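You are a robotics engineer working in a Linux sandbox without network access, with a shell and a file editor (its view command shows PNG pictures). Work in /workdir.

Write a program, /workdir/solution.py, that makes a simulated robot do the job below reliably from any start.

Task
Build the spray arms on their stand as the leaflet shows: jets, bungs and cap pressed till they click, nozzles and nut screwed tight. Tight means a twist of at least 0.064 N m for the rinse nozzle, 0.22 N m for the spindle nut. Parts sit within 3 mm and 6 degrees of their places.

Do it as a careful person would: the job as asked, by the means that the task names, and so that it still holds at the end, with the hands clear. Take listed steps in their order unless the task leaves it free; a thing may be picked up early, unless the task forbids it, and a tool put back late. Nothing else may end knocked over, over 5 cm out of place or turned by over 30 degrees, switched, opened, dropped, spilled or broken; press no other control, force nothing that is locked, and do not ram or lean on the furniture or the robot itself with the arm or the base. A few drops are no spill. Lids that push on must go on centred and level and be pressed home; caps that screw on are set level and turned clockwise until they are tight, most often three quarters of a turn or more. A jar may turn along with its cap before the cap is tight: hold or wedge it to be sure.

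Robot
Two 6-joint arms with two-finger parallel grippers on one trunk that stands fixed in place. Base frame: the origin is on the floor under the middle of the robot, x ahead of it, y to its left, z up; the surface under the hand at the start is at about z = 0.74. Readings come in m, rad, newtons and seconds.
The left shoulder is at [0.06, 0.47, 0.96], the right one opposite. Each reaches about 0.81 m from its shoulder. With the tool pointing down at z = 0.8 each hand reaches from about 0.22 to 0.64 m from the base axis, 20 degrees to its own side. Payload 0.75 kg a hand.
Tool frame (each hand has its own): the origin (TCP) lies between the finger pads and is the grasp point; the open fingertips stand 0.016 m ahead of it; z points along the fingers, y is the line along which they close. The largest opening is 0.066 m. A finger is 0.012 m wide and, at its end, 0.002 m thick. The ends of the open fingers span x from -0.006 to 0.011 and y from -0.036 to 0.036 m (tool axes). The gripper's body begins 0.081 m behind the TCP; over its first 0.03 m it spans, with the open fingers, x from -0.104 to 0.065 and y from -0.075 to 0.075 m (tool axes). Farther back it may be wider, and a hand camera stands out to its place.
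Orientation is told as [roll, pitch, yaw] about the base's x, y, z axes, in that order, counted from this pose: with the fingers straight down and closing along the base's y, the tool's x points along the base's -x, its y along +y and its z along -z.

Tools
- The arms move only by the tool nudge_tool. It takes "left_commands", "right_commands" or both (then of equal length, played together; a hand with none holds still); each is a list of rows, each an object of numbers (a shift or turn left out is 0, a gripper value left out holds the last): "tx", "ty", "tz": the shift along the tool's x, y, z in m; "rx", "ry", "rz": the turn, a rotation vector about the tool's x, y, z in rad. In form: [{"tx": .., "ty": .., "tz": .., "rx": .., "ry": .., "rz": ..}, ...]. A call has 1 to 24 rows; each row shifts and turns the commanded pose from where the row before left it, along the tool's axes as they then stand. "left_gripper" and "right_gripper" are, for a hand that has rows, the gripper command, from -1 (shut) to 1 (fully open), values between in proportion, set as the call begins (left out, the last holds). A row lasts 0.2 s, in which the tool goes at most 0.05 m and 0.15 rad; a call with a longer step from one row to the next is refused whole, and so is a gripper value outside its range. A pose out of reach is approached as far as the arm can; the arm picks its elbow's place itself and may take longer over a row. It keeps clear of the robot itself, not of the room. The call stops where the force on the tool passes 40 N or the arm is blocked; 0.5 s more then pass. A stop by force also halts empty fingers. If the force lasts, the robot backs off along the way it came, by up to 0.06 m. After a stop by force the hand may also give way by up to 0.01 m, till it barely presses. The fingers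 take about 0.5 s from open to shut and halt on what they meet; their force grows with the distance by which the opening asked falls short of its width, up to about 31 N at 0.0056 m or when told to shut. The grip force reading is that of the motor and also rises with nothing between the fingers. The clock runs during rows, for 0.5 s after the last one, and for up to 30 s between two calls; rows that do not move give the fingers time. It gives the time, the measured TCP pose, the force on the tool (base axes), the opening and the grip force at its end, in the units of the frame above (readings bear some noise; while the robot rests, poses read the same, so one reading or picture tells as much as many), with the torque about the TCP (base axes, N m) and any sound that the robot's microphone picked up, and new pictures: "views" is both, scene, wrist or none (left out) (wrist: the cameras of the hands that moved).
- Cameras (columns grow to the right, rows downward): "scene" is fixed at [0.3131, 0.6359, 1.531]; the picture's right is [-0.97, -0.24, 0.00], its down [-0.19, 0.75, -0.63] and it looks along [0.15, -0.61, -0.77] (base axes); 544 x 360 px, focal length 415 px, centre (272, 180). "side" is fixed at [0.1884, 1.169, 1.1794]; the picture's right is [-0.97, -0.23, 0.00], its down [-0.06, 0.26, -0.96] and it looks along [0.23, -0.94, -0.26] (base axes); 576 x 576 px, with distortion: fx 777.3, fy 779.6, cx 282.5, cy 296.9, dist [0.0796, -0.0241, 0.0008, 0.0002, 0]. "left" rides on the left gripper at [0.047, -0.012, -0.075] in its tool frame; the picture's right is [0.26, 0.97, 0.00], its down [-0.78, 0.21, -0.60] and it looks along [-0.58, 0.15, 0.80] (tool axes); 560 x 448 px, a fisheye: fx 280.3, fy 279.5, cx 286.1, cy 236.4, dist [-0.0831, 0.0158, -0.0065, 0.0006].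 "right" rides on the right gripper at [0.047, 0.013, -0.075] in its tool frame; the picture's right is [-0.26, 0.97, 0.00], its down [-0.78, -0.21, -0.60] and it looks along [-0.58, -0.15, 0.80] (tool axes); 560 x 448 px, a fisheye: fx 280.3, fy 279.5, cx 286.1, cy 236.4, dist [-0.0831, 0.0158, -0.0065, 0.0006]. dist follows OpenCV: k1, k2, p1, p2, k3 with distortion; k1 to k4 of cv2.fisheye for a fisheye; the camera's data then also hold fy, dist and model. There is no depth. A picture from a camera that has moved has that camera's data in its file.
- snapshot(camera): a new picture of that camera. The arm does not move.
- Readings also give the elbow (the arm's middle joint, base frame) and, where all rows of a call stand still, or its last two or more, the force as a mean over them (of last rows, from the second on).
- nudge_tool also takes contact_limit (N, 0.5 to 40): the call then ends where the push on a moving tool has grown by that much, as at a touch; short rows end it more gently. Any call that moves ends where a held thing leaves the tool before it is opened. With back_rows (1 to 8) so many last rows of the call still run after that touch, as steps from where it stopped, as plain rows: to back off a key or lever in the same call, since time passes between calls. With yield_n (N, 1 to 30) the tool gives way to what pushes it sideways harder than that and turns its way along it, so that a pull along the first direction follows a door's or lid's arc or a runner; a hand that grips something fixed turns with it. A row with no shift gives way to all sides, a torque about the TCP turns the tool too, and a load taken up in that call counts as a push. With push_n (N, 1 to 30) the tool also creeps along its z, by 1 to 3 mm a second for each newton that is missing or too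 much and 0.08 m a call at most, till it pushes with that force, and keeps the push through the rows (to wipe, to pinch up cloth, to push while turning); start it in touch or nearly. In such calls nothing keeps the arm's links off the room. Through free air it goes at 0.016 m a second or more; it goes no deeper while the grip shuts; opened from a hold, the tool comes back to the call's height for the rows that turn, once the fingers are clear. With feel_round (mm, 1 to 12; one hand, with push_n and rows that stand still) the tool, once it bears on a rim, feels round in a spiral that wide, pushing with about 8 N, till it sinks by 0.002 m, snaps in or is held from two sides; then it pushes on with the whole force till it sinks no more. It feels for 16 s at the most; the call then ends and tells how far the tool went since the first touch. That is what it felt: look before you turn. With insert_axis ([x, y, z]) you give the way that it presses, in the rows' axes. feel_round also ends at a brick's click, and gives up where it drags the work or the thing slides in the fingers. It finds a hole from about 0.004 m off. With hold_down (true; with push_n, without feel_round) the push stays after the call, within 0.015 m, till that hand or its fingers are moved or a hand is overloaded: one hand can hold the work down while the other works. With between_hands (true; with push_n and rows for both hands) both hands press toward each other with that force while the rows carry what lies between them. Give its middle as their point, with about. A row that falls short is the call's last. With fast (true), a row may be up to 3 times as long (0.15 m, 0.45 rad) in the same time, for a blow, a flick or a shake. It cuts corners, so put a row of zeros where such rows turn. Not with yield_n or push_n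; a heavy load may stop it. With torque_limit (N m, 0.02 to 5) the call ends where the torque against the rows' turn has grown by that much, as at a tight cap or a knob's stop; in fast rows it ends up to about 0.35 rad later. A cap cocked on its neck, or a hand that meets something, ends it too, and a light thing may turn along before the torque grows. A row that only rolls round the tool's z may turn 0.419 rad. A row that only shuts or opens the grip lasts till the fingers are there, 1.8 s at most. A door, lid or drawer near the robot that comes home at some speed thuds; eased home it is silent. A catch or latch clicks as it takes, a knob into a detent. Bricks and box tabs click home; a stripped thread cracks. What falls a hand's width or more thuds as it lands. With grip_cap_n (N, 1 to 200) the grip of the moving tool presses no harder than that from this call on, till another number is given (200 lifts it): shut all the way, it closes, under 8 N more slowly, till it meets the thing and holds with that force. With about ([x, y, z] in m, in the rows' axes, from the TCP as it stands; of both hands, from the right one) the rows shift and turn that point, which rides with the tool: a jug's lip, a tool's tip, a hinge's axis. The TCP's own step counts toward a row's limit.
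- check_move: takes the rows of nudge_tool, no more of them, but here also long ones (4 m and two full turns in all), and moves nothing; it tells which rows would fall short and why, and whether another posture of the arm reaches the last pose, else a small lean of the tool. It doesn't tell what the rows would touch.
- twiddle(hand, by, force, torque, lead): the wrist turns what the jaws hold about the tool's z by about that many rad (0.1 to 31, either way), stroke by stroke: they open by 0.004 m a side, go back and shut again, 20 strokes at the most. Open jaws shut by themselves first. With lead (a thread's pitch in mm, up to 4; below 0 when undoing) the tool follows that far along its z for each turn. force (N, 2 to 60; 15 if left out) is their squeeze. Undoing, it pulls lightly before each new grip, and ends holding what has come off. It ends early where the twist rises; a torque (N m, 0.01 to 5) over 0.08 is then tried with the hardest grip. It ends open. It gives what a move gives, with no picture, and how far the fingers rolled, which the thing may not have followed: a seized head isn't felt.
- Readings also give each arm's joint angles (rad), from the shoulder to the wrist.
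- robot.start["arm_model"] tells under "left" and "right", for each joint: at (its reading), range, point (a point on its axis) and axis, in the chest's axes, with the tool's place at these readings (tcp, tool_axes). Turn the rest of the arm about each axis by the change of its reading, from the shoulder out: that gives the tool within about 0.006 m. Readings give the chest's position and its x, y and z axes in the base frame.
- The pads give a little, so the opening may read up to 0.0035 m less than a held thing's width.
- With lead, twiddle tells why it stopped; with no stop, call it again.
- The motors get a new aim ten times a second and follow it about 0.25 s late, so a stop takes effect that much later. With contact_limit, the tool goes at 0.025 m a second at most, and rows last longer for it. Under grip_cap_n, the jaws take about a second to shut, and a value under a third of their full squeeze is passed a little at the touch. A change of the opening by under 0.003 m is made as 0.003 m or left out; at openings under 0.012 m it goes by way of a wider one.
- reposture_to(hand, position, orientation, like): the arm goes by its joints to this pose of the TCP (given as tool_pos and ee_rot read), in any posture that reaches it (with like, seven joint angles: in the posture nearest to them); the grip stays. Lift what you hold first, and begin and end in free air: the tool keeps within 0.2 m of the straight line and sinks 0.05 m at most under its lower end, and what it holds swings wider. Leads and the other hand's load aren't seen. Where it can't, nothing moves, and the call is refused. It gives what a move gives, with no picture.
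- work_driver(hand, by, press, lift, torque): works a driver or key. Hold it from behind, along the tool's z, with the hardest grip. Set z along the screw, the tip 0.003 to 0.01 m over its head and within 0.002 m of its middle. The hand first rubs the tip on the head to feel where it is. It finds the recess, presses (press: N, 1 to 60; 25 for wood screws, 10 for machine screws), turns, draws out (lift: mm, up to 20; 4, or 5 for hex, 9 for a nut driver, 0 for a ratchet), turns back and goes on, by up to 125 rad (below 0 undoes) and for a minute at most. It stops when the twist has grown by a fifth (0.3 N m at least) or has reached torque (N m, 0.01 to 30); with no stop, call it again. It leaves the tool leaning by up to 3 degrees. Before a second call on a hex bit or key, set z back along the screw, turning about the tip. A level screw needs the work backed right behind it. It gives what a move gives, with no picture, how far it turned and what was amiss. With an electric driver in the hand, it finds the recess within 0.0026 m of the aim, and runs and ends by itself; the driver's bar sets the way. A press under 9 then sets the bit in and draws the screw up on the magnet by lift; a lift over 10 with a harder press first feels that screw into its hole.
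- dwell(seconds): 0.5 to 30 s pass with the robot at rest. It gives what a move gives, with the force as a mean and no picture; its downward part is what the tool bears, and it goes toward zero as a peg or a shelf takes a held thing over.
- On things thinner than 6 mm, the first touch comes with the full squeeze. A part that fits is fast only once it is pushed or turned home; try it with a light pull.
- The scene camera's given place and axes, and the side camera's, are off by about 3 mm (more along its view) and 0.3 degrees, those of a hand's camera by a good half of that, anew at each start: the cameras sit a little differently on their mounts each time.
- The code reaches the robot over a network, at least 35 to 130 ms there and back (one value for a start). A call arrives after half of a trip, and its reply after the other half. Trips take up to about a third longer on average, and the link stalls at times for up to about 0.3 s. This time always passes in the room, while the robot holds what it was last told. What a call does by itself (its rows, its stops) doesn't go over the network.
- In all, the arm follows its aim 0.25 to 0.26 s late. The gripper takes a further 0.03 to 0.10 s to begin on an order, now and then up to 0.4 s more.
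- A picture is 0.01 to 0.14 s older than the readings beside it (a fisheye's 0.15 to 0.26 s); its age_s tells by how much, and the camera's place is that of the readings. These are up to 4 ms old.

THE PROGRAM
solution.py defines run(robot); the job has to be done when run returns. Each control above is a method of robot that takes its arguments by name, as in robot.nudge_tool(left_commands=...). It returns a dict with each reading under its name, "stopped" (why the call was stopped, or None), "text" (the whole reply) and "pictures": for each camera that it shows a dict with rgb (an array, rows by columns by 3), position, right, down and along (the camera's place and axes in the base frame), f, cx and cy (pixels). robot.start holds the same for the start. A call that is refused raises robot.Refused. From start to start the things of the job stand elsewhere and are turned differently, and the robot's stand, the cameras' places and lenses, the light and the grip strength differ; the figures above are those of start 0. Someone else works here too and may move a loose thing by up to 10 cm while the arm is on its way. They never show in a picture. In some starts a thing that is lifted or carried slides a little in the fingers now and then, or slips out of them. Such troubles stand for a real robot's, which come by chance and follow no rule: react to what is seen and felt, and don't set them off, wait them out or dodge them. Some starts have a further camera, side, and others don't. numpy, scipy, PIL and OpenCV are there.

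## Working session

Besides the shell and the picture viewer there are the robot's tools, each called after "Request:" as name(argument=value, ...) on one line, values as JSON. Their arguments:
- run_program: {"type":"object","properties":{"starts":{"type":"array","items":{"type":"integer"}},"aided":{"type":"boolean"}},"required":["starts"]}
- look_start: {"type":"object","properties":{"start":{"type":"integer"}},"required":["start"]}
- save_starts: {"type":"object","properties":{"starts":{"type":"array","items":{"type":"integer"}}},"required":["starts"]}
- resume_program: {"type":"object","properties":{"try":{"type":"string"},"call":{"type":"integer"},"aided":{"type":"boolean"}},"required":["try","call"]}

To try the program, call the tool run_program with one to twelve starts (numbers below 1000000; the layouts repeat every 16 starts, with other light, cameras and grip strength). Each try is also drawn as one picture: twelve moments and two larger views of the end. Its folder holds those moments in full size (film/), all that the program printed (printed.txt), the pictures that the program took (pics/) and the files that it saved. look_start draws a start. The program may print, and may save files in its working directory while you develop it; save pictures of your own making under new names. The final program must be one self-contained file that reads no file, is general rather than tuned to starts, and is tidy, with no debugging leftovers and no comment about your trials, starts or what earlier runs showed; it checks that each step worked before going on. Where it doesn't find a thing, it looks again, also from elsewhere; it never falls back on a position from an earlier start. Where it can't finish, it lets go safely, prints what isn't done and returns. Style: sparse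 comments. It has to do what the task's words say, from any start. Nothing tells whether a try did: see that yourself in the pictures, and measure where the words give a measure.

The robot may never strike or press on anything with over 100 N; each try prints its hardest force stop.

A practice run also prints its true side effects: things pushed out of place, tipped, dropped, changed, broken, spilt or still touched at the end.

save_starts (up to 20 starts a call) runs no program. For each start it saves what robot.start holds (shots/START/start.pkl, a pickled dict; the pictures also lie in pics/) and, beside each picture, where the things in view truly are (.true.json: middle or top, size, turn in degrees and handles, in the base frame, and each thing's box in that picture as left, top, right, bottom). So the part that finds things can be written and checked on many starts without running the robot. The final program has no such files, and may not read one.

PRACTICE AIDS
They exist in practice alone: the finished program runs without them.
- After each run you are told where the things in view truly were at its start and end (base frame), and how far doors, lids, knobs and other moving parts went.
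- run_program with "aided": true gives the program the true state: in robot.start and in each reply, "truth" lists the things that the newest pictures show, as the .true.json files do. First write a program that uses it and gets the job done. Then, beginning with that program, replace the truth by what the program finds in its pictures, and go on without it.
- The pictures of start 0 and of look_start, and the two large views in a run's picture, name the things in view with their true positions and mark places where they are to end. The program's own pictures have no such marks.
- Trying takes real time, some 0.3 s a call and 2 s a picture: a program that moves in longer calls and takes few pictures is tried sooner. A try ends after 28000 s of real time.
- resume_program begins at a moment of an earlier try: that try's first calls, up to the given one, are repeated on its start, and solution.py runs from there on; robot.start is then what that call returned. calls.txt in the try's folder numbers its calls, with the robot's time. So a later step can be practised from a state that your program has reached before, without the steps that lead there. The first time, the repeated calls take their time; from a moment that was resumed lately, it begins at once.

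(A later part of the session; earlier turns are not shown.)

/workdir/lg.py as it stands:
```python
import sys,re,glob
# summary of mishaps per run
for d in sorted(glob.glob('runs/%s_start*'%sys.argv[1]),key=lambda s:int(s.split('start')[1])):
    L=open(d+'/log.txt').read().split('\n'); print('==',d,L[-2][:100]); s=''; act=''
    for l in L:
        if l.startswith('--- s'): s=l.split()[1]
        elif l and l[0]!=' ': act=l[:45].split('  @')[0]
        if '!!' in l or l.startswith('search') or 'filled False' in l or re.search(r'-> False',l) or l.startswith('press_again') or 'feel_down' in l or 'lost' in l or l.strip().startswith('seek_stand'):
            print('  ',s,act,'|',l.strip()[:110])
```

Request:
run_program(starts=[1,6,9,11,13,14,15,8,4,7,10,12], aided=true)

```text
start 1: the program ran to its end; ended at 1154 s after 454 calls; force stops 0; side effects: none; picture: runs/032_start1/film.png
truly, at the start (base frame, m): spindle stand middle [0.57, 0.019, 0.801], turned -111.0 degrees; wide wash arm middle [0.54, 0.332, 0.753], turned 0.0 degrees; narrow rinse arm middle [0.54, -0.337, 0.751], turned 0.0 degrees; bearing ring middle [0.54, -0.218, 0.755], turned 90.0 degrees; bearing ring middle [0.54, -0.272, 0.755], turned 90.0 degrees; spacer sleeve middle [0.422, -0.248, 0.754], turned -5.0 degrees; wash jet middle [0.465, 0.265, 0.756], turned 90.0 degrees; wash jet middle [0.465, 0.22, 0.756], turned 90.0 degrees; wash jet middle [0.504, 0.432, 0.747], turned -124.0 degrees; wash jet middle [0.515, 0.22, 0.756], turned 90.0 degrees; wash jet middle [0.565, 0.293, 0.751], turned -54.0 degrees; wash jet middle [0.565, 0.22, 0.756], turned 90.0 degrees; end bung middle [0.62, 0.265, 0.756], turned 90.0 degrees; end bung middle [0.62, 0.22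, 0.756], turned 90.0 degrees; rinse nozzle middle [0.442, -0.193, 0.754], turned -158.0 degrees; rinse nozzle middle [0.507, -0.391, 0.75], turned 79.0 degrees
truly, at the end (base frame, m): spindle stand middle [0.423, 0.027, 0.801], turned -88.0 degrees; wide wash arm middle [0.423, 0.027, 0.781], turned -88.0 degrees; narrow rinse arm middle [0.54, -0.337, 0.751], turned 0.0 degrees; bearing ring middle [0.54, -0.218, 0.755], turned 90.0 degrees; bearing ring middle [0.423, 0.026, 0.768], turned 133.0 degrees; spacer sleeve middle [0.422, -0.248, 0.754], turned -5.0 degrees; wash jet middle [0.422, 0.067, 0.793], turned 11.0 degrees; wash jet middle [0.421, 0.099, 0.793], turned 132.0 degrees; wash jet middle [0.426, -0.045, 0.793], turned 178.0 degrees; wash jet middle [0.42, 0.131, 0.793], turned 132.0 degrees; wash jet middle [0.427, -0.077, 0.793], turned 120.0 degrees; wash jet middle [0.425, -0.013, 0.793], turned 2.0 degrees; end bung middle [0.464, -0.162, 0.751], turned -47.0 degrees; end bung middle [0.439, 0.171, 0.751], turned 31.0 degrees; rinse nozzle middle [0.442, -0.193, 0.754], turned -158.0 degrees; rinse nozzle middle [0.507, -0.391, 0.75], turned 79.0 degrees
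undone ['bung', 'bung', 'spacer', 'narrow arm', 'nozzle', 'nozzle', 'nozzle', 'nozzle', 'ring', 'nut', 'cap'] t 1154

start 6: the program ran to its end; ended at 1028 s after 336 calls; force stops 0; side effects: none; picture: runs/032_start6/film.png
truly, at the start (base frame, m): spindle stand middle [0.503, -0.014, 0.801], turned -62.0 degrees; wide wash arm middle [0.49, 0.332, 0.753], turned 0.0 degrees; narrow rinse arm middle [0.49, -0.337, 0.751], turned 0.0 degrees; bearing ring middle [0.49, -0.218, 0.755], turned 90.0 degrees; bearing ring middle [0.49, -0.272, 0.755], turned 90.0 degrees; spacer sleeve middle [0.55, -0.218, 0.754], turned 90.0 degrees; wash jet middle [0.483, 0.4, 0.747], turned 83.0 degrees; wash jet middle [0.415, 0.22, 0.756], turned 90.0 degrees; wash jet middle [0.377, 0.246, 0.751], turned -37.0 degrees; wash jet middle [0.465, 0.22, 0.756], turned 90.0 degrees; wash jet middle [0.461, 0.405, 0.747], turned -148.0 degrees; wash jet middle [0.515, 0.22, 0.756], turned 90.0 degrees; end bung middle [0.511, 0.413, 0.751], turned -6.0 degrees; end bung middle [0.582, 0.163, 0.75], turned 172.0 degrees; rinse nozzle middle [0.39, -0.22, 0.756], turned 90.0 degrees; rinse nozzle middle [0.561, -0.395, 0.75], turned 130.0 degrees
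truly, at the end (base frame, m): spindle stand middle [0.398, 0.014, 0.801], turned -82.0 degrees; wide wash arm middle [0.398, 0.013, 0.781], turned 98.0 degrees; narrow rinse arm middle [0.49, -0.337, 0.751], turned 0.0 degrees; bearing ring middle [0.397, 0.013, 0.768], turned 129.0 degrees; bearing ring middle [0.49, -0.272, 0.755], turned 90.0 degrees; spacer sleeve middle [0.55, -0.218, 0.754], turned 90.0 degrees; wash jet middle [0.408, -0.058, 0.792], turned -80.0 degrees; wash jet middle [0.383, 0.116, 0.793], turned 148.0 degrees; wash jet middle [0.404, -0.026, 0.793], turned -138.0 degrees; wash jet middle [0.392, 0.053, 0.793], turned 18.0 degrees; wash jet middle [0.445, 0.392, 0.748], turned 45.0 degrees; wash jet middle [0.388, 0.084, 0.793], turned 138.0 degrees; end bung middle [0.511, 0.413, 0.751], turned -6.0 degrees; end bung middle [0.582, 0.163, 0.75], turned 172.0 degrees; rinse nozzle middle [0.39, -0.22, 0.756], turned 90.0 degrees; rinse nozzle middle [0.561, -0.395, 0.75], turned 130.0 degrees
undone ['jet', 'bung', 'bung', 'spacer', 'narrow arm', 'nozzle', 'nozzle', 'nozzle', 'nozzle', 'ring', 'nut', 'cap'] t 1028

start 9: the program ran to its end; ended at 225 s after 110 calls; force stops 0; side effects: none; picture: runs/032_start9/film.png
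truly, at the start (base frame, m): spindle stand middle [0.493, -0.007, 0.801], turned 9.0 degrees; wide wash arm middle [0.44, 0.332, 0.753], turned 0.0 degrees; narrow rinse arm middle [0.434, -0.34, 0.751], turned -1.0 degrees; bearing ring middle [0.435, -0.221, 0.755], turned 89.0 degrees; bearing ring middle [0.435, -0.275, 0.755], turned 89.0 degrees; spacer sleeve middle [0.504, -0.165, 0.75], turned -171.0 degrees; wash jet middle [0.467, 0.394, 0.747], turned 14.0 degrees; wash jet middle [0.365, 0.22, 0.756], turned 90.0 degrees; wash jet middle [0.415, 0.265, 0.756], turned 90.0 degrees; wash jet middle [0.415, 0.22, 0.756], turned 90.0 degrees; wash jet middle [0.463, 0.292, 0.751], turned 8.0 degrees; wash jet middle [0.465, 0.22, 0.756], turned 90.0 degrees; end bung middle [0.52, 0.265, 0.756], turned 90.0 degrees; end bung middle [0.527, 0.193, 0.754], turned -164.0 degrees; rinse nozzle middle [0.401, -0.421, 0.75], turned 157.0 degrees; rinse nozzle middle [0.395, -0.161, 0.75], turned -148.0 degrees
truly, at the end (base frame, m): spindle stand middle [0.39, 0.005, 0.801], turned 1.0 degrees; wide wash arm middle [0.44, 0.332, 0.753], turned 0.0 degrees; narrow rinse arm middle [0.434, -0.34, 0.751], turned -1.0 degrees; bearing ring middle [0.39, 0.005, 0.768], turned 110.0 degrees; bearing ring middle [0.435, -0.275, 0.755], turned 89.0 degrees; spacer sleeve middle [0.504, -0.165, 0.75], turned -171.0 degrees; wash jet middle [0.467, 0.394, 0.747], turned 14.0 degrees; wash jet middle [0.365, 0.22, 0.756], turned 90.0 degrees; wash jet middle [0.415, 0.265, 0.756], turned 90.0 degrees; wash jet middle [0.415, 0.22, 0.756], turned 90.0 degrees; wash jet middle [0.463, 0.292, 0.751], turned 8.0 degrees; wash jet middle [0.465, 0.22, 0.756], turned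 90.0 degrees; end bung middle [0.52, 0.265, 0.756], turned 90.0 degrees; end bung middle [0.527, 0.193, 0.754], turned -164.0 degrees; rinse nozzle middle [0.401, -0.421, 0.75], turned 157.0 degrees; rinse nozzle middle [0.395, -0.161, 0.75], turned -148.0 degrees
undone ['ring', 'wide arm', 'jet', 'jet', 'jet', 'jet', 'jet', 'jet', 'bung', 'bung', 'spacer', 'narrow arm', 'nozzle', 'nozzle', 'nozzle', 'nozzle', 'ring', 'nut', 'cap'] t 225

start 11: the program ran to its end; ended at 1427 s after 554 calls; force stops 0; side effects: none; picture: runs/032_start11/film.png
truly, at the start (base frame, m): spindle stand middle [0.502, -0.026, 0.801], turned -87.0 degrees; wide wash arm middle [0.447, 0.284, 0.753], turned 4.0 degrees; narrow rinse arm middle [0.44, -0.387, 0.751], turned 0.0 degrees; bearing ring middle [0.44, -0.268, 0.755], turned 90.0 degrees; bearing ring middle [0.44, -0.322, 0.755], turned 90.0 degrees; spacer sleeve middle [0.49, -0.274, 0.754], turned 140.0 degrees; wash jet middle [0.34, 0.218, 0.751], turned -70.0 degrees; wash jet middle [0.381, 0.167, 0.756], turned 94.0 degrees; wash jet middle [0.449, 0.21, 0.751], turned -28.0 degrees; wash jet middle [0.431, 0.171, 0.756], turned 94.0 degrees; wash jet middle [0.437, 0.366, 0.747], turned 15.0 degrees; wash jet middle [0.48, 0.174, 0.756], turned 94.0 degrees; end bung middle [0.509, 0.23, 0.754], turned 4.0 degrees; end bung middle [0.529, 0.108, 0.751], turned 172.0 degrees; rinse nozzle middle [0.5, -0.199, 0.75], turned -44.0 degrees; rinse nozzle middle [0.351, -0.25, 0.754], turned -87.0 degrees
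truly, at the end (base frame, m): spindle stand middle [0.375, -0.021, 0.801], turned -99.0 degrees; wide wash arm middle [0.375, -0.021, 0.781], turned -99.0 degrees; narrow rinse arm middle [0.44, -0.387, 0.751], turned 0.0 degrees; bearing ring middle [0.375, -0.022, 0.768], turned 143.0 degrees; bearing ring middle [0.44, -0.322, 0.755], turned 90.0 degrees; spacer sleeve middle [0.49, -0.274, 0.754], turned 140.0 degrees; wash jet middle [0.369, -0.06, 0.793], turned 109.0 degrees; wash jet middle [0.386, 0.05, 0.793], turned 39.0 degrees; wash jet middle [0.359, -0.124, 0.793], turned 151.0 degrees; wash jet middle [0.391, 0.082, 0.793], turned 15.0 degrees; wash jet middle [0.381, 0.019, 0.793], turned -97.0 degrees; wash jet middle [0.364, -0.092, 0.793], turned 96.0 degrees; end bung middle [0.395, 0.114, 0.799], turned -93.0 degrees; end bung middle [0.355, -0.155, 0.793], turned -10.0 degrees; rinse nozzle middle [0.5, -0.199, 0.75], turned -44.0 degrees; rinse nozzle middle [0.351, -0.25, 0.754], turned -87.0 degrees
undone ['bung', 'spacer', 'narrow arm', 'nozzle', 'nozzle', 'nozzle', 'nozzle', 'ring', 'nut', 'cap'] t 1427

start 13: the program ran to its end; ended at 246 s after 127 calls; force stops 0; side effects: none; picture: runs/032_start13/film.png
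truly, at the start (base frame, m): spindle stand middle [0.514, -0.058, 0.801], turned -83.0 degrees; wide wash arm middle [0.44, 0.282, 0.753], turned 0.0 degrees; narrow rinse arm middle [0.44, -0.387, 0.751], turned 0.0 degrees; bearing ring middle [0.44, -0.268, 0.755], turned 90.0 degrees; bearing ring middle [0.44, -0.322, 0.755], turned 90.0 degrees; spacer sleeve middle [0.327, -0.332, 0.754], turned -11.0 degrees; wash jet middle [0.365, 0.215, 0.756], turned 90.0 degrees; wash jet middle [0.365, 0.17, 0.756], turned 90.0 degrees; wash jet middle [0.471, 0.356, 0.747], turned 100.0 degrees; wash jet middle [0.415, 0.17, 0.756], turned 90.0 degrees; wash jet middle [0.358, 0.349, 0.75], turned 83.0 degrees; wash jet middle [0.465, 0.17, 0.756], turned 90.0 degrees; end bung middle [0.52, 0.215, 0.756], turned 90.0 degrees; end bung middle [0.519, 0.098, 0.75], turned 56.0 degrees; rinse nozzle middle [0.36, -0.473, 0.75], turned 169.0 degrees; rinse nozzle middle [0.395, -0.21, 0.75], turned -14.0 degrees
truly, at the end (base frame, m): spindle stand middle [0.368, -0.022, 0.801], turned -107.0 degrees; wide wash arm middle [0.44, 0.282, 0.753], turned 0.0 degrees; narrow rinse arm middle [0.44, -0.387, 0.751], turned 0.0 degrees; bearing ring middle [0.368, -0.023, 0.768], turned 146.0 degrees; bearing ring middle [0.44, -0.322, 0.755], turned 90.0 degrees; spacer sleeve middle [0.327, -0.332, 0.754], turned -11.0 degrees; wash jet middle [0.365, 0.215, 0.756], turned 90.0 degrees; wash jet middle [0.365, 0.17, 0.756], turned 90.0 degrees; wash jet middle [0.471, 0.356, 0.747], turned 100.0 degrees; wash jet middle [0.415, 0.17, 0.756], turned 90.0 degrees; wash jet middle [0.358, 0.349, 0.75], turned 83.0 degrees; wash jet middle [0.465, 0.17, 0.756], turned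 90.0 degrees; end bung middle [0.52, 0.215, 0.756], turned 90.0 degrees; end bung middle [0.519, 0.098, 0.75], turned 56.0 degrees; rinse nozzle middle [0.36, -0.473, 0.75], turned 169.0 degrees; rinse nozzle middle [0.395, -0.21, 0.75], turned -14.0 degrees
undone ['ring', 'wide arm', 'jet', 'jet', 'jet', 'jet', 'jet', 'jet', 'bung', 'bung', 'spacer', 'narrow arm', 'nozzle', 'nozzle', 'nozzle', 'nozzle', 'ring', 'nut', 'cap'] t 246

start 14: the program ran to its end; ended at 1736 s after 566 calls; force stops 0; side effects: none; picture: runs/032_start14/film.png
truly, at the start (base frame, m): spindle stand middle [0.483, -0.019, 0.801], turned -10.0 degrees; wide wash arm middle [0.446, 0.289, 0.753], turned 0.0 degrees; narrow rinse arm middle [0.44, -0.387, 0.751], turned 0.0 degrees; bearing ring middle [0.44, -0.268, 0.755], turned 90.0 degrees; bearing ring middle [0.44, -0.322, 0.755], turned 90.0 degrees; spacer sleeve middle [0.5, -0.268, 0.754], turned 90.0 degrees; wash jet middle [0.371, 0.222, 0.756], turned 90.0 degrees; wash jet middle [0.37, 0.177, 0.756], turned 90.0 degrees; wash jet middle [0.402, 0.209, 0.751], turned 7.0 degrees; wash jet middle [0.42, 0.177, 0.756], turned 90.0 degrees; wash jet middle [0.336, 0.21, 0.751], turned 5.0 degrees; wash jet middle [0.47, 0.176, 0.756], turned 90.0 degrees; end bung middle [0.509, 0.236, 0.754], turned -42.0 degrees; end bung middle [0.518, 0.148, 0.754], turned 109.0 degrees; rinse nozzle middle [0.474, -0.175, 0.75], turned -53.0 degrees; rinse nozzle middle [0.33, -0.237, 0.754], turned 153.0 degrees
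truly, at the end (base frame, m): spindle stand middle [0.405, -0.007, 0.801], turned -10.0 degrees; wide wash arm middle [0.404, -0.006, 0.781], turned -10.0 degrees; narrow rinse arm middle [0.44, -0.387, 0.751], turned 0.0 degrees; bearing ring middle [0.404, -0.007, 0.768], turned 130.0 degrees; bearing ring middle [0.44, -0.322, 0.755], turned 90.0 degrees; spacer sleeve middle [0.5, -0.268, 0.754], turned 90.0 degrees; wash jet middle [0.365, 0.001, 0.793], turned 128.0 degrees; wash jet middle [0.334, 0.006, 0.793], turned 1.0 degrees; wash jet middle [0.507, -0.024, 0.793], turned 53.0 degrees; wash jet middle [0.302, 0.012, 0.793], turned -11.0 degrees; wash jet middle [0.475, -0.019, 0.793], turned 53.0 degrees; wash jet middle [0.444, -0.013, 0.793], turned 119.0 degrees; end bung middle [0.243, -0.072, 0.75], turned 32.0 degrees; end bung middle [0.274, 0.017, 0.798], turned -100.0 degrees; rinse nozzle middle [0.474, -0.175, 0.75], turned -53.0 degrees; rinse nozzle middle [0.33, -0.237, 0.754], turned 153.0 degrees
undone ['bung', 'spacer', 'narrow arm', 'nozzle', 'nozzle', 'nozzle', 'nozzle', 'ring', 'nut', 'cap'] t 1736

start 15: the program ran to its end; ended at 1569 s after 473 calls; force stops 0; side effects: none; picture: runs/032_start15/film.png
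truly, at the start (base frame, m): spindle stand middle [0.611, -0.085, 0.801], turned -93.0 degrees; wide wash arm middle [0.54, 0.224, 0.753], turned 4.0 degrees; narrow rinse arm middle [0.54, -0.437, 0.751], turned 0.0 degrees; bearing ring middle [0.54, -0.318, 0.755], turned 90.0 degrees; bearing ring middle [0.54, -0.372, 0.755], turned 90.0 degrees; spacer sleeve middle [0.6, -0.318, 0.754], turned 90.0 degrees; wash jet middle [0.557, 0.187, 0.751], turned 14.0 degrees; wash jet middle [0.473, 0.107, 0.756], turned 94.0 degrees; wash jet middle [0.617, 0.18, 0.751], turned 115.0 degrees; wash jet middle [0.523, 0.11, 0.756], turned 94.0 degrees; wash jet middle [0.519, 0.304, 0.747], turned 167.0 degrees; wash jet middle [0.573, 0.114, 0.756], turned 94.0 degrees; end bung middle [0.612, 0.304, 0.751], turned -175.0 degrees; end bung middle [0.628, 0.098, 0.755], turned 60.0 degrees; rinse nozzle middle [0.422, -0.336, 0.754], turned -124.0 degrees; rinse nozzle middle [0.538, -0.251, 0.75], turned 33.0 degrees
truly, at the end (base frame, m): spindle stand middle [0.433, -0.068, 0.801], turned -96.0 degrees; wide wash arm middle [0.433, -0.068, 0.781], turned -96.0 degrees; narrow rinse arm middle [0.54, -0.437, 0.751], turned 0.0 degrees; bearing ring middle [0.54, -0.318, 0.755], turned 90.0 degrees; bearing ring middle [0.433, -0.067, 0.768], turned 98.0 degrees; spacer sleeve middle [0.6, -0.318, 0.754], turned 90.0 degrees; wash jet middle [0.426, -0.139, 0.793], turned -113.0 degrees; wash jet middle [0.443, 0.036, 0.793], turned 47.0 degrees; wash jet middle [0.423, -0.171, 0.793], turned -23.0 degrees; wash jet middle [0.44, 0.004, 0.793], turned 128.0 degrees; wash jet middle [0.43, -0.107, 0.794], turned -30.0 degrees; wash jet middle [0.437, -0.028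, 0.793], turned 57.0 degrees; end bung middle [0.447, 0.067, 0.799], turned -146.0 degrees; end bung middle [0.445, 0.056, 0.75], turned -157.0 degrees; rinse nozzle middle [0.422, -0.336, 0.754], turned -124.0 degrees; rinse nozzle middle [0.538, -0.251, 0.75], turned 33.0 degrees
undone ['bung', 'bung', 'spacer', 'narrow arm', 'nozzle', 'nozzle', 'nozzle', 'nozzle', 'ring', 'nut', 'cap'] t 1569

start 8: the program ran to its end; ended at 1443 s after 436 calls; force stops 0; side effects: none; picture: runs/032_start8/film.png
truly, at the start (base frame, m): spindle stand middle [0.504, 0.077, 0.801], turned 6.0 degrees; wide wash arm middle [0.49, 0.382, 0.753], turned 0.0 degrees; narrow rinse arm middle [0.49, -0.287, 0.751], turned 0.0 degrees; bearing ring middle [0.491, -0.168, 0.755], turned 91.0 degrees; bearing ring middle [0.49, -0.222, 0.755], turned 90.0 degrees; spacer sleeve middle [0.492, -0.097, 0.75], turned 133.0 degrees; wash jet middle [0.434, 0.324, 0.751], turned 3.0 degrees; wash jet middle [0.415, 0.27, 0.756], turned 90.0 degrees; wash jet middle [0.534, 0.327, 0.751], turned 114.0 degrees; wash jet middle [0.465, 0.27, 0.756], turned 90.0 degrees; wash jet middle [0.532, 0.45, 0.75], turned 87.0 degrees; wash jet middle [0.515, 0.27, 0.756], turned 90.0 degrees; end bung middle [0.57, 0.315, 0.756], turned 90.0 degrees; end bung middle [0.57, 0.27, 0.756], turned 90.0 degrees; rinse nozzle middle [0.39, -0.247, 0.754], turned 106.0 degrees; rinse nozzle middle [0.38, -0.19, 0.753], turned 21.0 degrees
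truly, at the end (base frame, m): spindle stand middle [0.399, 0.038, 0.801], turned 13.0 degrees; wide wash arm middle [0.4, 0.039, 0.781], turned 13.0 degrees; narrow rinse arm middle [0.49, -0.287, 0.751], turned 0.0 degrees; bearing ring middle [0.491, -0.168, 0.755], turned 91.0 degrees; bearing ring middle [0.399, 0.038, 0.768], turned 123.0 degrees; spacer sleeve middle [0.492, -0.097, 0.75], turned 133.0 degrees; wash jet middle [0.439, 0.047, 0.793], turned 31.0 degrees; wash jet middle [0.361, 0.03, 0.793], turned 12.0 degrees; wash jet middle [0.47, 0.055, 0.793], turned -165.0 degrees; wash jet middle [0.329, 0.023, 0.793], turned -8.0 degrees; wash jet middle [0.501, 0.062, 0.793], turned 112.0 degrees; wash jet middle [0.298, 0.016, 0.793], turned -19.0 degrees; end bung middle [0.264, 0.01, 0.8], turned 20.0 degrees; end bung middle [0.532, 0.069, 0.792], turned -178.0 degrees; rinse nozzle middle [0.39, -0.247, 0.754], turned 106.0 degrees; rinse nozzle middle [0.38, -0.19, 0.753], turned 21.0 degrees
undone ['bung', 'spacer', 'narrow arm', 'nozzle', 'nozzle', 'nozzle', 'nozzle', 'ring', 'nut', 'cap'] t 1443

start 4: the program ran to its end; ended at 1862 s after 629 calls; force stops 0; side effects: sa bung1 on the floor; picture: runs/032_start4/film.png
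truly, at the start (base frame, m): spindle stand middle [0.48, -0.089, 0.801], turned 34.0 degrees; wide wash arm middle [0.442, 0.245, 0.753], turned 0.0 degrees; narrow rinse arm middle [0.44, -0.437, 0.751], turned 0.0 degrees; bearing ring middle [0.44, -0.318, 0.755], turned 90.0 degrees; bearing ring middle [0.44, -0.372, 0.755], turned 90.0 degrees; spacer sleeve middle [0.5, -0.318, 0.754], turned 90.0 degrees; wash jet middle [0.44, 0.194, 0.751], turned 95.0 degrees; wash jet middle [0.367, 0.133, 0.756], turned 90.0 degrees; wash jet middle [0.336, 0.201, 0.751], turned 53.0 degrees; wash jet middle [0.417, 0.133, 0.756], turned 90.0 degrees; wash jet middle [0.491, 0.191, 0.751], turned 137.0 degrees; wash jet middle [0.467, 0.133, 0.756], turned 90.0 degrees; end bung middle [0.416, 0.282, 0.754], turned -81.0 degrees; end bung middle [0.522, 0.133, 0.756], turned 90.0 degrees; rinse nozzle middle [0.395, -0.336, 0.754], turned 169.0 degrees; rinse nozzle middle [0.368, -0.264, 0.75], turned 175.0 degrees
truly, at the end (base frame, m): spindle stand middle [0.381, -0.046, 0.801], turned 5.0 degrees; wide wash arm middle [0.381, -0.046, 0.781], turned -175.0 degrees; narrow rinse arm middle [0.44, -0.437, 0.751], turned 0.0 degrees; bearing ring middle [0.381, -0.047, 0.768], turned 138.0 degrees; bearing ring middle [0.44, -0.372, 0.755], turned 90.0 degrees; spacer sleeve middle [0.5, -0.318, 0.754], turned 90.0 degrees; wash jet middle [0.485, -0.036, 0.793], turned 76.0 degrees; wash jet middle [0.278, -0.055, 0.793], turned 146.0 degrees; wash jet middle [0.421, -0.042, 0.793], turned 96.0 degrees; wash jet middle [0.342, -0.049, 0.793], turned 126.0 degrees; wash jet middle [0.453, -0.039, 0.793], turned -12.0 degrees; wash jet middle [0.31, -0.052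, 0.793], turned -15.0 degrees; end bung middle [0.249, -0.048, 0.8], turned -12.0 degrees; end bung middle [-0.026, -0.254, 0.01], turned 71.0 degrees; rinse nozzle middle [0.395, -0.336, 0.754], turned 169.0 degrees; rinse nozzle middle [0.368, -0.264, 0.75], turned 175.0 degrees
undone ['bung', 'bung', 'spacer', 'narrow arm', 'nozzle', 'nozzle', 'nozzle', 'nozzle', 'ring', 'nut', 'cap'] t 1862

start 7: the program ran to its end; ended at 1193 s after 393 calls; force stops 1, the hardest at 45 N; side effects: none; picture: runs/032_start7/film.png
truly, at the start (base frame, m): spindle stand middle [0.472, -0.025, 0.801], turned -85.0 degrees; wide wash arm middle [0.44, 0.282, 0.753], turned 0.0 degrees; narrow rinse arm middle [0.44, -0.387, 0.751], turned 0.0 degrees; bearing ring middle [0.44, -0.268, 0.755], turned 90.0 degrees; bearing ring middle [0.44, -0.322, 0.755], turned 90.0 degrees; spacer sleeve middle [0.5, -0.214, 0.75], turned 0.0 degrees; wash jet middle [0.365, 0.215, 0.756], turned 90.0 degrees; wash jet middle [0.365, 0.17, 0.756], turned 90.0 degrees; wash jet middle [0.48, 0.344, 0.747], turned 98.0 degrees; wash jet middle [0.415, 0.17, 0.756], turned 90.0 degrees; wash jet middle [0.465, 0.215, 0.756], turned 90.0 degrees; wash jet middle [0.465, 0.17, 0.756], turned 90.0 degrees; end bung middle [0.52, 0.215, 0.756], turned 90.0 degrees; end bung middle [0.63, 0.093, 0.75], turned 41.0 degrees; rinse nozzle middle [0.315, -0.297, 0.754], turned 128.0 degrees; rinse nozzle middle [0.406, -0.197, 0.75], turned -8.0 degrees
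truly, at the end (base frame, m): spindle stand middle [0.399, -0.023, 0.801], turned -111.0 degrees; wide wash arm middle [0.399, -0.023, 0.781], turned 69.0 degrees; narrow rinse arm middle [0.44, -0.387, 0.751], turned 0.0 degrees; bearing ring middle [0.399, -0.023, 0.768], turned 129.0 degrees; bearing ring middle [0.44, -0.322, 0.755], turned 90.0 degrees; spacer sleeve middle [0.5, -0.214, 0.75], turned 0.0 degrees; wash jet middle [0.425, 0.044, 0.793], turned -2.0 degrees; wash jet middle [0.414, 0.014, 0.793], turned 170.0 degrees; wash jet middle [0.363, -0.12, 0.793], turned -178.0 degrees; wash jet middle [0.436, 0.074, 0.793], turned 153.0 degrees; wash jet middle [0.385, -0.061, 0.793], turned -1.0 degrees; wash jet middle [0.374, -0.09, 0.793], turned 60.0 degrees; end bung middle [0.448, 0.104, 0.792], turned 20.0 degrees; end bung middle [0.667, 0.028, 0.751], turned 138.0 degrees; rinse nozzle middle [0.315, -0.297, 0.754], turned 128.0 degrees; rinse nozzle middle [0.406, -0.197, 0.75], turned -8.0 degrees
undone ['bung', 'spacer', 'narrow arm', 'nozzle', 'nozzle', 'nozzle', 'nozzle', 'ring', 'nut', 'cap'] t 1193

start 10: the program ran to its end; ended at 1434 s after 520 calls; force stops 0; side effects: none; picture: runs/032_start10/film.png
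truly, at the start (base frame, m): spindle stand middle [0.582, -0.014, 0.801], turned -89.0 degrees; wide wash arm middle [0.54, 0.332, 0.753], turned 0.0 degrees; narrow rinse arm middle [0.532, -0.342, 0.751], turned 0.0 degrees; bearing ring middle [0.533, -0.223, 0.755], turned 90.0 degrees; bearing ring middle [0.533, -0.277, 0.755], turned 90.0 degrees; spacer sleeve middle [0.567, -0.156, 0.75], turned 136.0 degrees; wash jet middle [0.448, 0.293, 0.751], turned -49.0 degrees; wash jet middle [0.465, 0.22, 0.756], turned 90.0 degrees; wash jet middle [0.515, 0.265, 0.756], turned 90.0 degrees; wash jet middle [0.515, 0.22, 0.756], turned 90.0 degrees; wash jet middle [0.596, 0.263, 0.751], turned -57.0 degrees; wash jet middle [0.565, 0.22, 0.756], turned 90.0 degrees; end bung middle [0.514, 0.392, 0.75], turned -110.0 degrees; end bung middle [0.653, 0.135, 0.75], turned -57.0 degrees; rinse nozzle middle [0.485, -0.247, 0.754], turned -32.0 degrees; rinse nozzle middle [0.475, -0.408, 0.749], turned 9.0 degrees
truly, at the end (base frame, m): spindle stand middle [0.434, 0.027, 0.801], turned -85.0 degrees; wide wash arm middle [0.433, 0.026, 0.781], turned -85.0 degrees; narrow rinse arm middle [0.532, -0.342, 0.751], turned 0.0 degrees; bearing ring middle [0.434, 0.026, 0.768], turned 114.0 degrees; bearing ring middle [0.533, -0.277, 0.755], turned 90.0 degrees; spacer sleeve middle [0.567, -0.156, 0.75], turned 136.0 degrees; wash jet middle [0.442, -0.078, 0.793], turned 120.0 degrees; wash jet middle [0.427, 0.098, 0.793], turned 104.0 degrees; wash jet middle [0.424, 0.13, 0.793], turned 94.0 degrees; wash jet middle [0.437, -0.014, 0.793], turned 4.0 degrees; wash jet middle [0.43, 0.066, 0.793], turned 145.0 degrees; wash jet middle [0.439, -0.046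, 0.793], turned 55.0 degrees; end bung middle [0.454, -0.168, 0.75], turned -110.0 degrees; end bung middle [0.433, 0.148, 0.801], turned -139.0 degrees; rinse nozzle middle [0.485, -0.247, 0.754], turned -32.0 degrees; rinse nozzle middle [0.475, -0.408, 0.749], turned 9.0 degrees
undone ['bung', 'bung', 'spacer', 'narrow arm', 'nozzle', 'nozzle', 'nozzle', 'nozzle', 'ring', 'nut', 'cap'] t 1434

start 12: the program ran to its end; ended at 1660 s after 597 calls; force stops 0; side effects: none; picture: runs/032_start12/film.png
truly, at the start (base frame, m): spindle stand middle [0.543, -0.031, 0.801], turned -90.0 degrees; wide wash arm middle [0.49, 0.282, 0.753], turned 0.0 degrees; narrow rinse arm middle [0.485, -0.395, 0.751], turned 2.0 degrees; bearing ring middle [0.481, -0.276, 0.755], turned 92.0 degrees; bearing ring middle [0.483, -0.33, 0.755], turned 92.0 degrees; spacer sleeve middle [0.545, -0.185, 0.75], turned -85.0 degrees; wash jet middle [0.44, 0.342, 0.747], turned 41.0 degrees; wash jet middle [0.415, 0.17, 0.756], turned 90.0 degrees; wash jet middle [0.445, 0.206, 0.751], turned -97.0 degrees; wash jet middle [0.465, 0.17, 0.756], turned 90.0 degrees; wash jet middle [0.528, 0.244, 0.751], turned -5.0 degrees; wash jet middle [0.515, 0.17, 0.756], turned 90.0 degrees; end bung middle [0.581, 0.246, 0.755], turned 159.0 degrees; end bung middle [0.572, 0.116, 0.75], turned -17.0 degrees; rinse nozzle middle [0.475, -0.195, 0.75], turned -157.0 degrees; rinse nozzle middle [0.532, -0.245, 0.754], turned -121.0 degrees
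truly, at the end (base frame, m): spindle stand middle [0.402, -0.006, 0.801], turned -99.0 degrees; wide wash arm middle [0.403, -0.006, 0.781], turned -99.0 degrees; narrow rinse arm middle [0.485, -0.395, 0.751], turned 2.0 degrees; bearing ring middle [0.402, -0.006, 0.768], turned 133.0 degrees; bearing ring middle [0.483, -0.33, 0.755], turned 92.0 degrees; spacer sleeve middle [0.545, -0.185, 0.75], turned -85.0 degrees; wash jet middle [0.387, -0.109, 0.793], turned 116.0 degrees; wash jet middle [0.418, 0.096, 0.793], turned 40.0 degrees; wash jet middle [0.391, -0.077, 0.793], turned -178.0 degrees; wash jet middle [0.414, 0.065, 0.793], turned 160.0 degrees; wash jet middle [0.409, 0.033, 0.793], turned 70.0 degrees; wash jet middle [0.396, -0.046, 0.793], turned 29.0 degrees; end bung middle [0.427, 0.128, 0.799], turned -79.0 degrees; end bung middle [0.383, -0.142, 0.798], turned -79.0 degrees; rinse nozzle middle [0.475, -0.195, 0.75], turned -157.0 degrees; rinse nozzle middle [0.532, -0.245, 0.754], turned -121.0 degrees
undone ['bung', 'bung', 'spacer', 'narrow arm', 'nozzle', 'nozzle', 'nozzle', 'nozzle', 'ring', 'nut', 'cap'] t 1660
```

```bash
cd /workdir; ls; wc -l src/*; cat sh.sh; python3 lg.py 032 | head -120
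```

```text
an1.py
an2.py
an3.py
an4.py
an5.py
an6.py
bt.py
build.py
c1.py
c2.py
c3.py
c4.py
cal1.py
cal2.py
cal3.py
cal4.py
cal5.py
cal6.py
cal7.py
cal8.py
calib0.pkl
calib13.pkl
calib9.pkl
chk.py
dev.py
ed.py
exp
feas.py
fing.pkl
fing.py
fing2.py
fing3.py
geo.py
kin.py
ld.py
lg.py
mm.py
mont.py
off.py
old
p1.py
pics
plot.py
poses.pkl
runs
sh.sh
shots
solution.py
src
start0
t1.py
t10.py
t11.py
t12.py
t13.py
t2.py
t3.py
t4.py
t5.py
t6.py
t7.py
t8.py
t9.py
tr.py
tri.py
trials.txt
tw.py
und.py
v
vis0.py
zoom.py
   116 src/a_base.py
    85 src/b_shape.py
   203 src/c_eye.py
    48 src/d_chain.py
   198 src/e_arm.py
   193 src/f_models.py
    83 src/g_cal.py
   189 src/h_look.py
   244 src/i_world.py
   248 src/j_plan.py
   520 src/k_job.py
  2127 total
#!/bin/bash
awk -v a="--- $2" -v b="--- $3" 'index($0,a)==1{p=1} index($0,b)==1{p=0} p' /workdir/runs/$1/log.txt | cut -c1-${4:-140}
== runs/032_start1 END ['bung', 'bung', 'spacer', 'narrow arm', 'nozzle', 'nozzle', 'nozzle', 'nozzle', 'ring', 'nut', 
   s002 haul  | seek_stand []  @54 148s
   s011 press_again goal jet x-104 z10 | press_again goal jet x-104 z10  @241 547s
   s012 place L goal bung x136 z10 | => filled False done False proud 0.0 []
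   s014 place L goal bung x136 z10 | => filled False done False proud 0.0 []
   s017 press_again goal bung x136 z10 | press_again goal bung x136 z10  @309 733s
   s017 press_again goal bung x136 z10 | => filled False done False proud 0.0 []
   s020 press_again goal bung x136 z10 | press_again goal bung x136 z10  @341 814s
   s020 press_again goal bung x136 z10 | => filled False done False proud 0.0 []
   s025 press_again goal bung x-136 z10 | press_again goal bung x-136 z10  @387 942s
   s026 press_again goal bung x-136 z10 | press_again goal bung x-136 z10  @400 966s
   s026 press_again goal bung x-136 z10 | => filled False done False proud 0.0 []
   s027 inspect bung(424,-110,792 t0 h92 tr0) | -> [bung(438,168,750 t180 h180 tr2)] lost
   s028 pick L bung(438,168,750 t180 h180 tr2) 43 | -> False [442,172,791 y-170 t35] cost 3.7
   s030 pick L bung(437,170,750 t0 h-0 tr2) 70 | -> False [443,172,800 y20 t-10] cost 0.4
   s032 pick L bung(437,170,750 t0 h-0 tr2) 70 | -> False [442,172,802 y20 t-10] cost 0.4
   s034 pick L bung(437,170,750 t0 h-0 tr2) 70 | -> False [443,173,802 y20 t-10] cost 0.4
   s036 pick L bung(437,170,750 t0 h-0 tr2) 71 | -> False [440,172,803 y30 t-5] cost 0.4
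   s038 pick L bung(437,170,750 t0 h-0 tr2) 70 | -> False [443,172,801 y20 t-10] cost 0.4
   s040 pick L bung(437,170,750 t6 h-0 tr2) 70 | -> False [442,170,803 y20 t-7] cost 0.4
   s042 pick L bung(437,169,750 t0 h-0 tr2) 70 | -> False [442,173,802 y20 t-10] cost 0.4
== runs/032_start4 END ['bung', 'bung', 'spacer', 'narrow arm', 'nozzle', 'nozzle', 'nozzle', 'nozzle', 'ring', 'nut', 
   s010 press_again goal jet x104 z10 | press_again goal jet x104 z10  @170 428s
   s014 pick L bung(413,285,753 t0 h-0 tr1) 0 | -> False [412,283,803 y-90 t0] cost 0.1
   s017 press_again goal bung x-136 z10 | press_again goal bung x-136 z10  @242 601s
   s017 press_again goal bung x-136 z10 | => filled False done False proud 0.0 []
   s018 inspect bung(247,-60,792 t0 h6 tr0) | -> [spacer(503,-315,754 t0 h0 tr1)] lost
   s020 press_again goal bung x-136 z10 | press_again goal bung x-136 z10  @284 728s
   s020 press_again goal bung x-136 z10 | => filled False done False proud 0.0 []
   s021 inspect bung(248,-59,792 t0 h6 tr0) | -> [spacer(503,-315,754 t0 h0 tr1)] lost
   s022 search  | search   @305 792s
   s022 examine R goal bung x-136 z10 | => filled False done False proud 0.0 []
   s022 examine R goal bung x136 z10 | => filled False done False proud 0.0 []
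   s023 inspect bung(651,524,753 t90 h96 tr0) | -> [spacer(503,-315,753 t0 h-0 tr1)] lost
   s026 press_again goal bung x136 z10 | press_again goal bung x136 z10  @362 1031s
   s027 press_again goal bung x136 z10 | press_again goal bung x136 z10  @378 1060s
   s028 press_again goal bung x136 z10 | press_again goal bung x136 z10  @395 1098s
   s029 press_again goal bung x136 z10 | press_again goal bung x136 z10  @413 1136s
   s030 press_again goal bung x136 z10 | press_again goal bung x136 z10  @431 1173s
   s030 press_again goal bung x136 z10 | => filled False done False proud 0.0 [([520.0, -28.0, 800.0], 180, -115.0)]
   s032 press_again goal bung x-136 z10 | press_again goal bung x-136 z10  @461 1240s
   s033 press_again goal bung x-136 z10 | press_again goal bung x-136 z10  @473 1264s
   s033 press_again goal bung x-136 z10 | => filled False done False proud 0.0 [([248.0, -54.0, 800.0], 180, 17.0)]
   s035 press_again goal bung x-136 z10 | press_again goal bung x-136 z10  @506 1356s
   s035 press_again goal bung x-136 z10 | => filled False done False proud 0.0 [([249.0, -51.0, 800.0], 180, -12.0)]
   s037 pick R bung(381,-136,761 t138 h30 tr2) 48 | -> False [379,-137,807 y39 t18] cost 0.4
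   s039 search  | search   @528 1434s
   s039 examine R goal bung x136 z10 | => filled False done False proud 0.0 []
   s040 press_again goal bung x-136 z10 | press_again goal bung x-136 z10  @561 1576s
   s040 press_again goal bung x-136 z10 | => filled False done False proud 0.0 [([249.0, -48.0, 800.0], 180, -12.0)]
   s042 inspect bung(217,-90,750 t0 h-0 tr0) | -> [bung(469,-47,758 t90 h-91 tr2)] lost
   s043 inspect bung(248,-59,792 t0 h6 tr0) | -> [bung(469,-47,758 t90 h-91 tr2)] lost
   s044 search  | search   @591 1683s
   s044 examine R goal bung x-136 z10 | => filled False done False proud 0.0 [([249.0, -48.0, 800.0], 180, -12.0)]
   s044 examine R goal bung x136 z10 | => filled False done False proud 0.0 []
   s045 inspect bung(653,527,753 t90 h-27 tr0) | -> [spacer(503,-314,753 t0 h0 tr1)] lost
== runs/032_start6 END ['jet', 'bung', 'bung', 'spacer', 'narrow arm', 'nozzle', 'nozzle', 'nozzle', 'nozzle', 'ring', 
   s004 place L goal wide arm x0 z32 | !! Trouble something is in the left hand's way
   s014 press_again goal jet x72 z10 | press_again goal jet x72 z10  @201 493s
   s015 press_again goal jet x72 z10 | press_again goal jet x72 z10  @216 523s
   s016 search  | search   @230 545s
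   s017 search  | search   @251 624s
   s018 search  | search   @272 716s
   s019 search  | search   @293 809s
   s020 search  | search   @314 900s
== runs/032_start7 END ['bung', 'spacer', 'narrow arm', 'nozzle', 'nozzle', 'nozzle', 'nozzle', 'ring', 'nut', 'cap'] 1
   s013 place L goal bung x-136 z10 | => filled False done False proud 0.0 [([445.0, 105.0, 799.0], 45, 1.0)]
   s014 inspect bung(444,101,792 t0 h-111 tr0) | -> [spacer(498,-219,748 t0 h0 tr1)] lost
   s015 place L goal bung x-136 z10 | => filled False done False proud 0.0 []
   s017 pick L bung(412,112,749 t180 h-180 tr2) 43 | !! Trouble the left arm fell short: stopped in row 4 (left hand): the force on the tool passed its limit at 45
   s022 press_again goal bung x-136 z10 | press_again goal bung x-136 z10  @265 680s
   s023 press_again goal bung x-136 z10 | press_again goal bung x-136 z10  @278 701s
   s024 search  | search   @287 716s
   s025 search  | search   @308 793s
   s026 search  | search   @329 880s
   s027 search  | search   @350 980s
   s028 search  | search   @371 1081s
== runs/032_start8 END ['bung', 'spacer', 'narrow arm', 'nozzle', 'nozzle', 'nozzle', 'nozzle', 'ring', 'nut', 'cap'] 1
   s010 pick L jet(536,322,750 t90 h-70 tr1) 72 | -> False [540,325,798 y20 t0] cost 0.3
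   s016 pick L bung(572,310,754 t0 h-0 tr1) 0 | -> False [577,310,806 y-10 t0] cost 0.1
   s018 place L goal bung x-136 z10 | => filled False done False proud 0.0 [([264.0, 11.0, 800.0], 116, 43.0)]
   s019 inspect bung(265,6,792 t0 h12 tr0) | -> [spacer(490,-103,749 t0 h0 tr1)] lost
   s020 pick L bung(572,265,754 t0 h-0 tr1) 0 | -> False [574,267,805 y-20 t0] cost 0.2
   s023 press_again goal bung x136 z10 | press_again goal bung x136 z10  @245 666s
   s024 press_again goal bung x136 z10 | press_again goal bung x136 z10  @260 690s
   s025 search  | search   @272 707s
   s026 pick L bung(700,505,755 t180 h-180 tr1) 45 | -> False [693,509,797 y-20 t45] cost 1.4
   s027 inspect bung(700,505,755 t180 h-180 tr0) | -> [spacer(490,-103,748 t0 h0 tr1)] lost
   s028 search  | search   @297 816s
   s028 examine L goal bung x-136 z10 | => filled False done False proud 0.0 [([263.0, 11.0, 800.0], 112, 23.0)]
   s029 inspect bung(615,-108,747 t180 h180 tr0) | -> [spacer(490,-103,748 t0 h-0 tr1)] lost
   s030 search  | search   @329 963s
   s031 press_again goal bung x-136 z10 | press_again goal bung x-136 z10  @355 1097s
   s031 press_again goal bung x-136 z10 | => filled False done False proud 0.0 [([264.0, 10.0, 800.0], 116, 20.0)]
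   s033 inspect bung(265,6,792 t0 h12 tr0) | -> [bung(403,27,758 t138 h120 tr2)] lost
   s034 search  | search   @378 1173s
   s034 examine L goal bung x-136 z10 | => filled False done False proud 0.0 [([264.0, 10.0, 800.0], 116, 20.0)]
   s035 inspect bung(472,35,757 t90 h22 tr0) | -> [spacer(491,-103,748 t0 h0 tr1)] lost
   s036 search  | search   @408 1310s
   s036 examine L goal bung x-136 z10 | => filled False done False proud 0.0 [([264.0, 10.0, 800.0], 116, 20.0)]
== runs/032_start9 END ['ring', 'wide arm', 'jet', 'jet', 'jet', 'jet', 'jet', 'jet', 'bung', 'bung', 'spacer', 'narrow
   s003 place R goal ring x0 z24 | !! Trouble the right arm fell short: stopped in row 3 (right hand): the held thing left the tool; the commande
   s004 press_again goal ring x0 z24 | press_again goal ring x0 z24  @62 170s
   s004 press_again goal ring x0 z24 | !! Trouble no hand can press the ring
   s005 press_again goal ring x0 z24 | press_again goal ring x0 z24  @64 172s
   s005 press_again goal ring x0 z24 | !! Trouble no hand can press the ring
   s006 press_again goal ring x0 z24 | press_again goal ring x0 z24  @66 174s
   s006 press_again goal ring x0 z24 | !! Trouble no hand can press the ring
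   s007 press_again goal ring x0 z24 | press_again goal ring x0 z24  @68 176s
   s007 press_again goal ring x0 z24 | !! Trouble no hand can press the ring
   s008 press_again goal ring x0 z24 | press_again goal ring x0 z24  @70 179s
   s008 press_again goal ring x0 z24 | !! Trouble no hand can press the ring
   s009 press_again goal ring x0 z24 | press_again goal ring x0 z24  @72 181s
   s009 press_again goal ring x0 z24 | !! Trouble no hand can press the ring
   s010 press_again goal ring x0 z24 | press_again goal ring x0 z24  @74 183s
   s010 press_again goal ring x0 z24 | !! Trouble no hand can press the ring
   s011 press_again goal ring x0 z24 | press_again goal ring x0 z24  @76 185s
   s011 press_again goal ring x0 z24 | !! Trouble no hand can press the ring
   s012 press_again goal ring x0 z24 | press_again goal ring x0 z24  @78 187s
   s012 press_again goal ring x0 z24 | !! Trouble no hand can press the ringTraceback (most recent call last):
  File "/workdir/lg.py", line 9, in <module>
    print('  ',s,act,'|',l.strip()[:110])
    ~~~~~^^^^^^^^^^^^^^^^^^^^^^^^^^^^^^^^
BrokenPipeError: [Errno 32] Broken pipe
```

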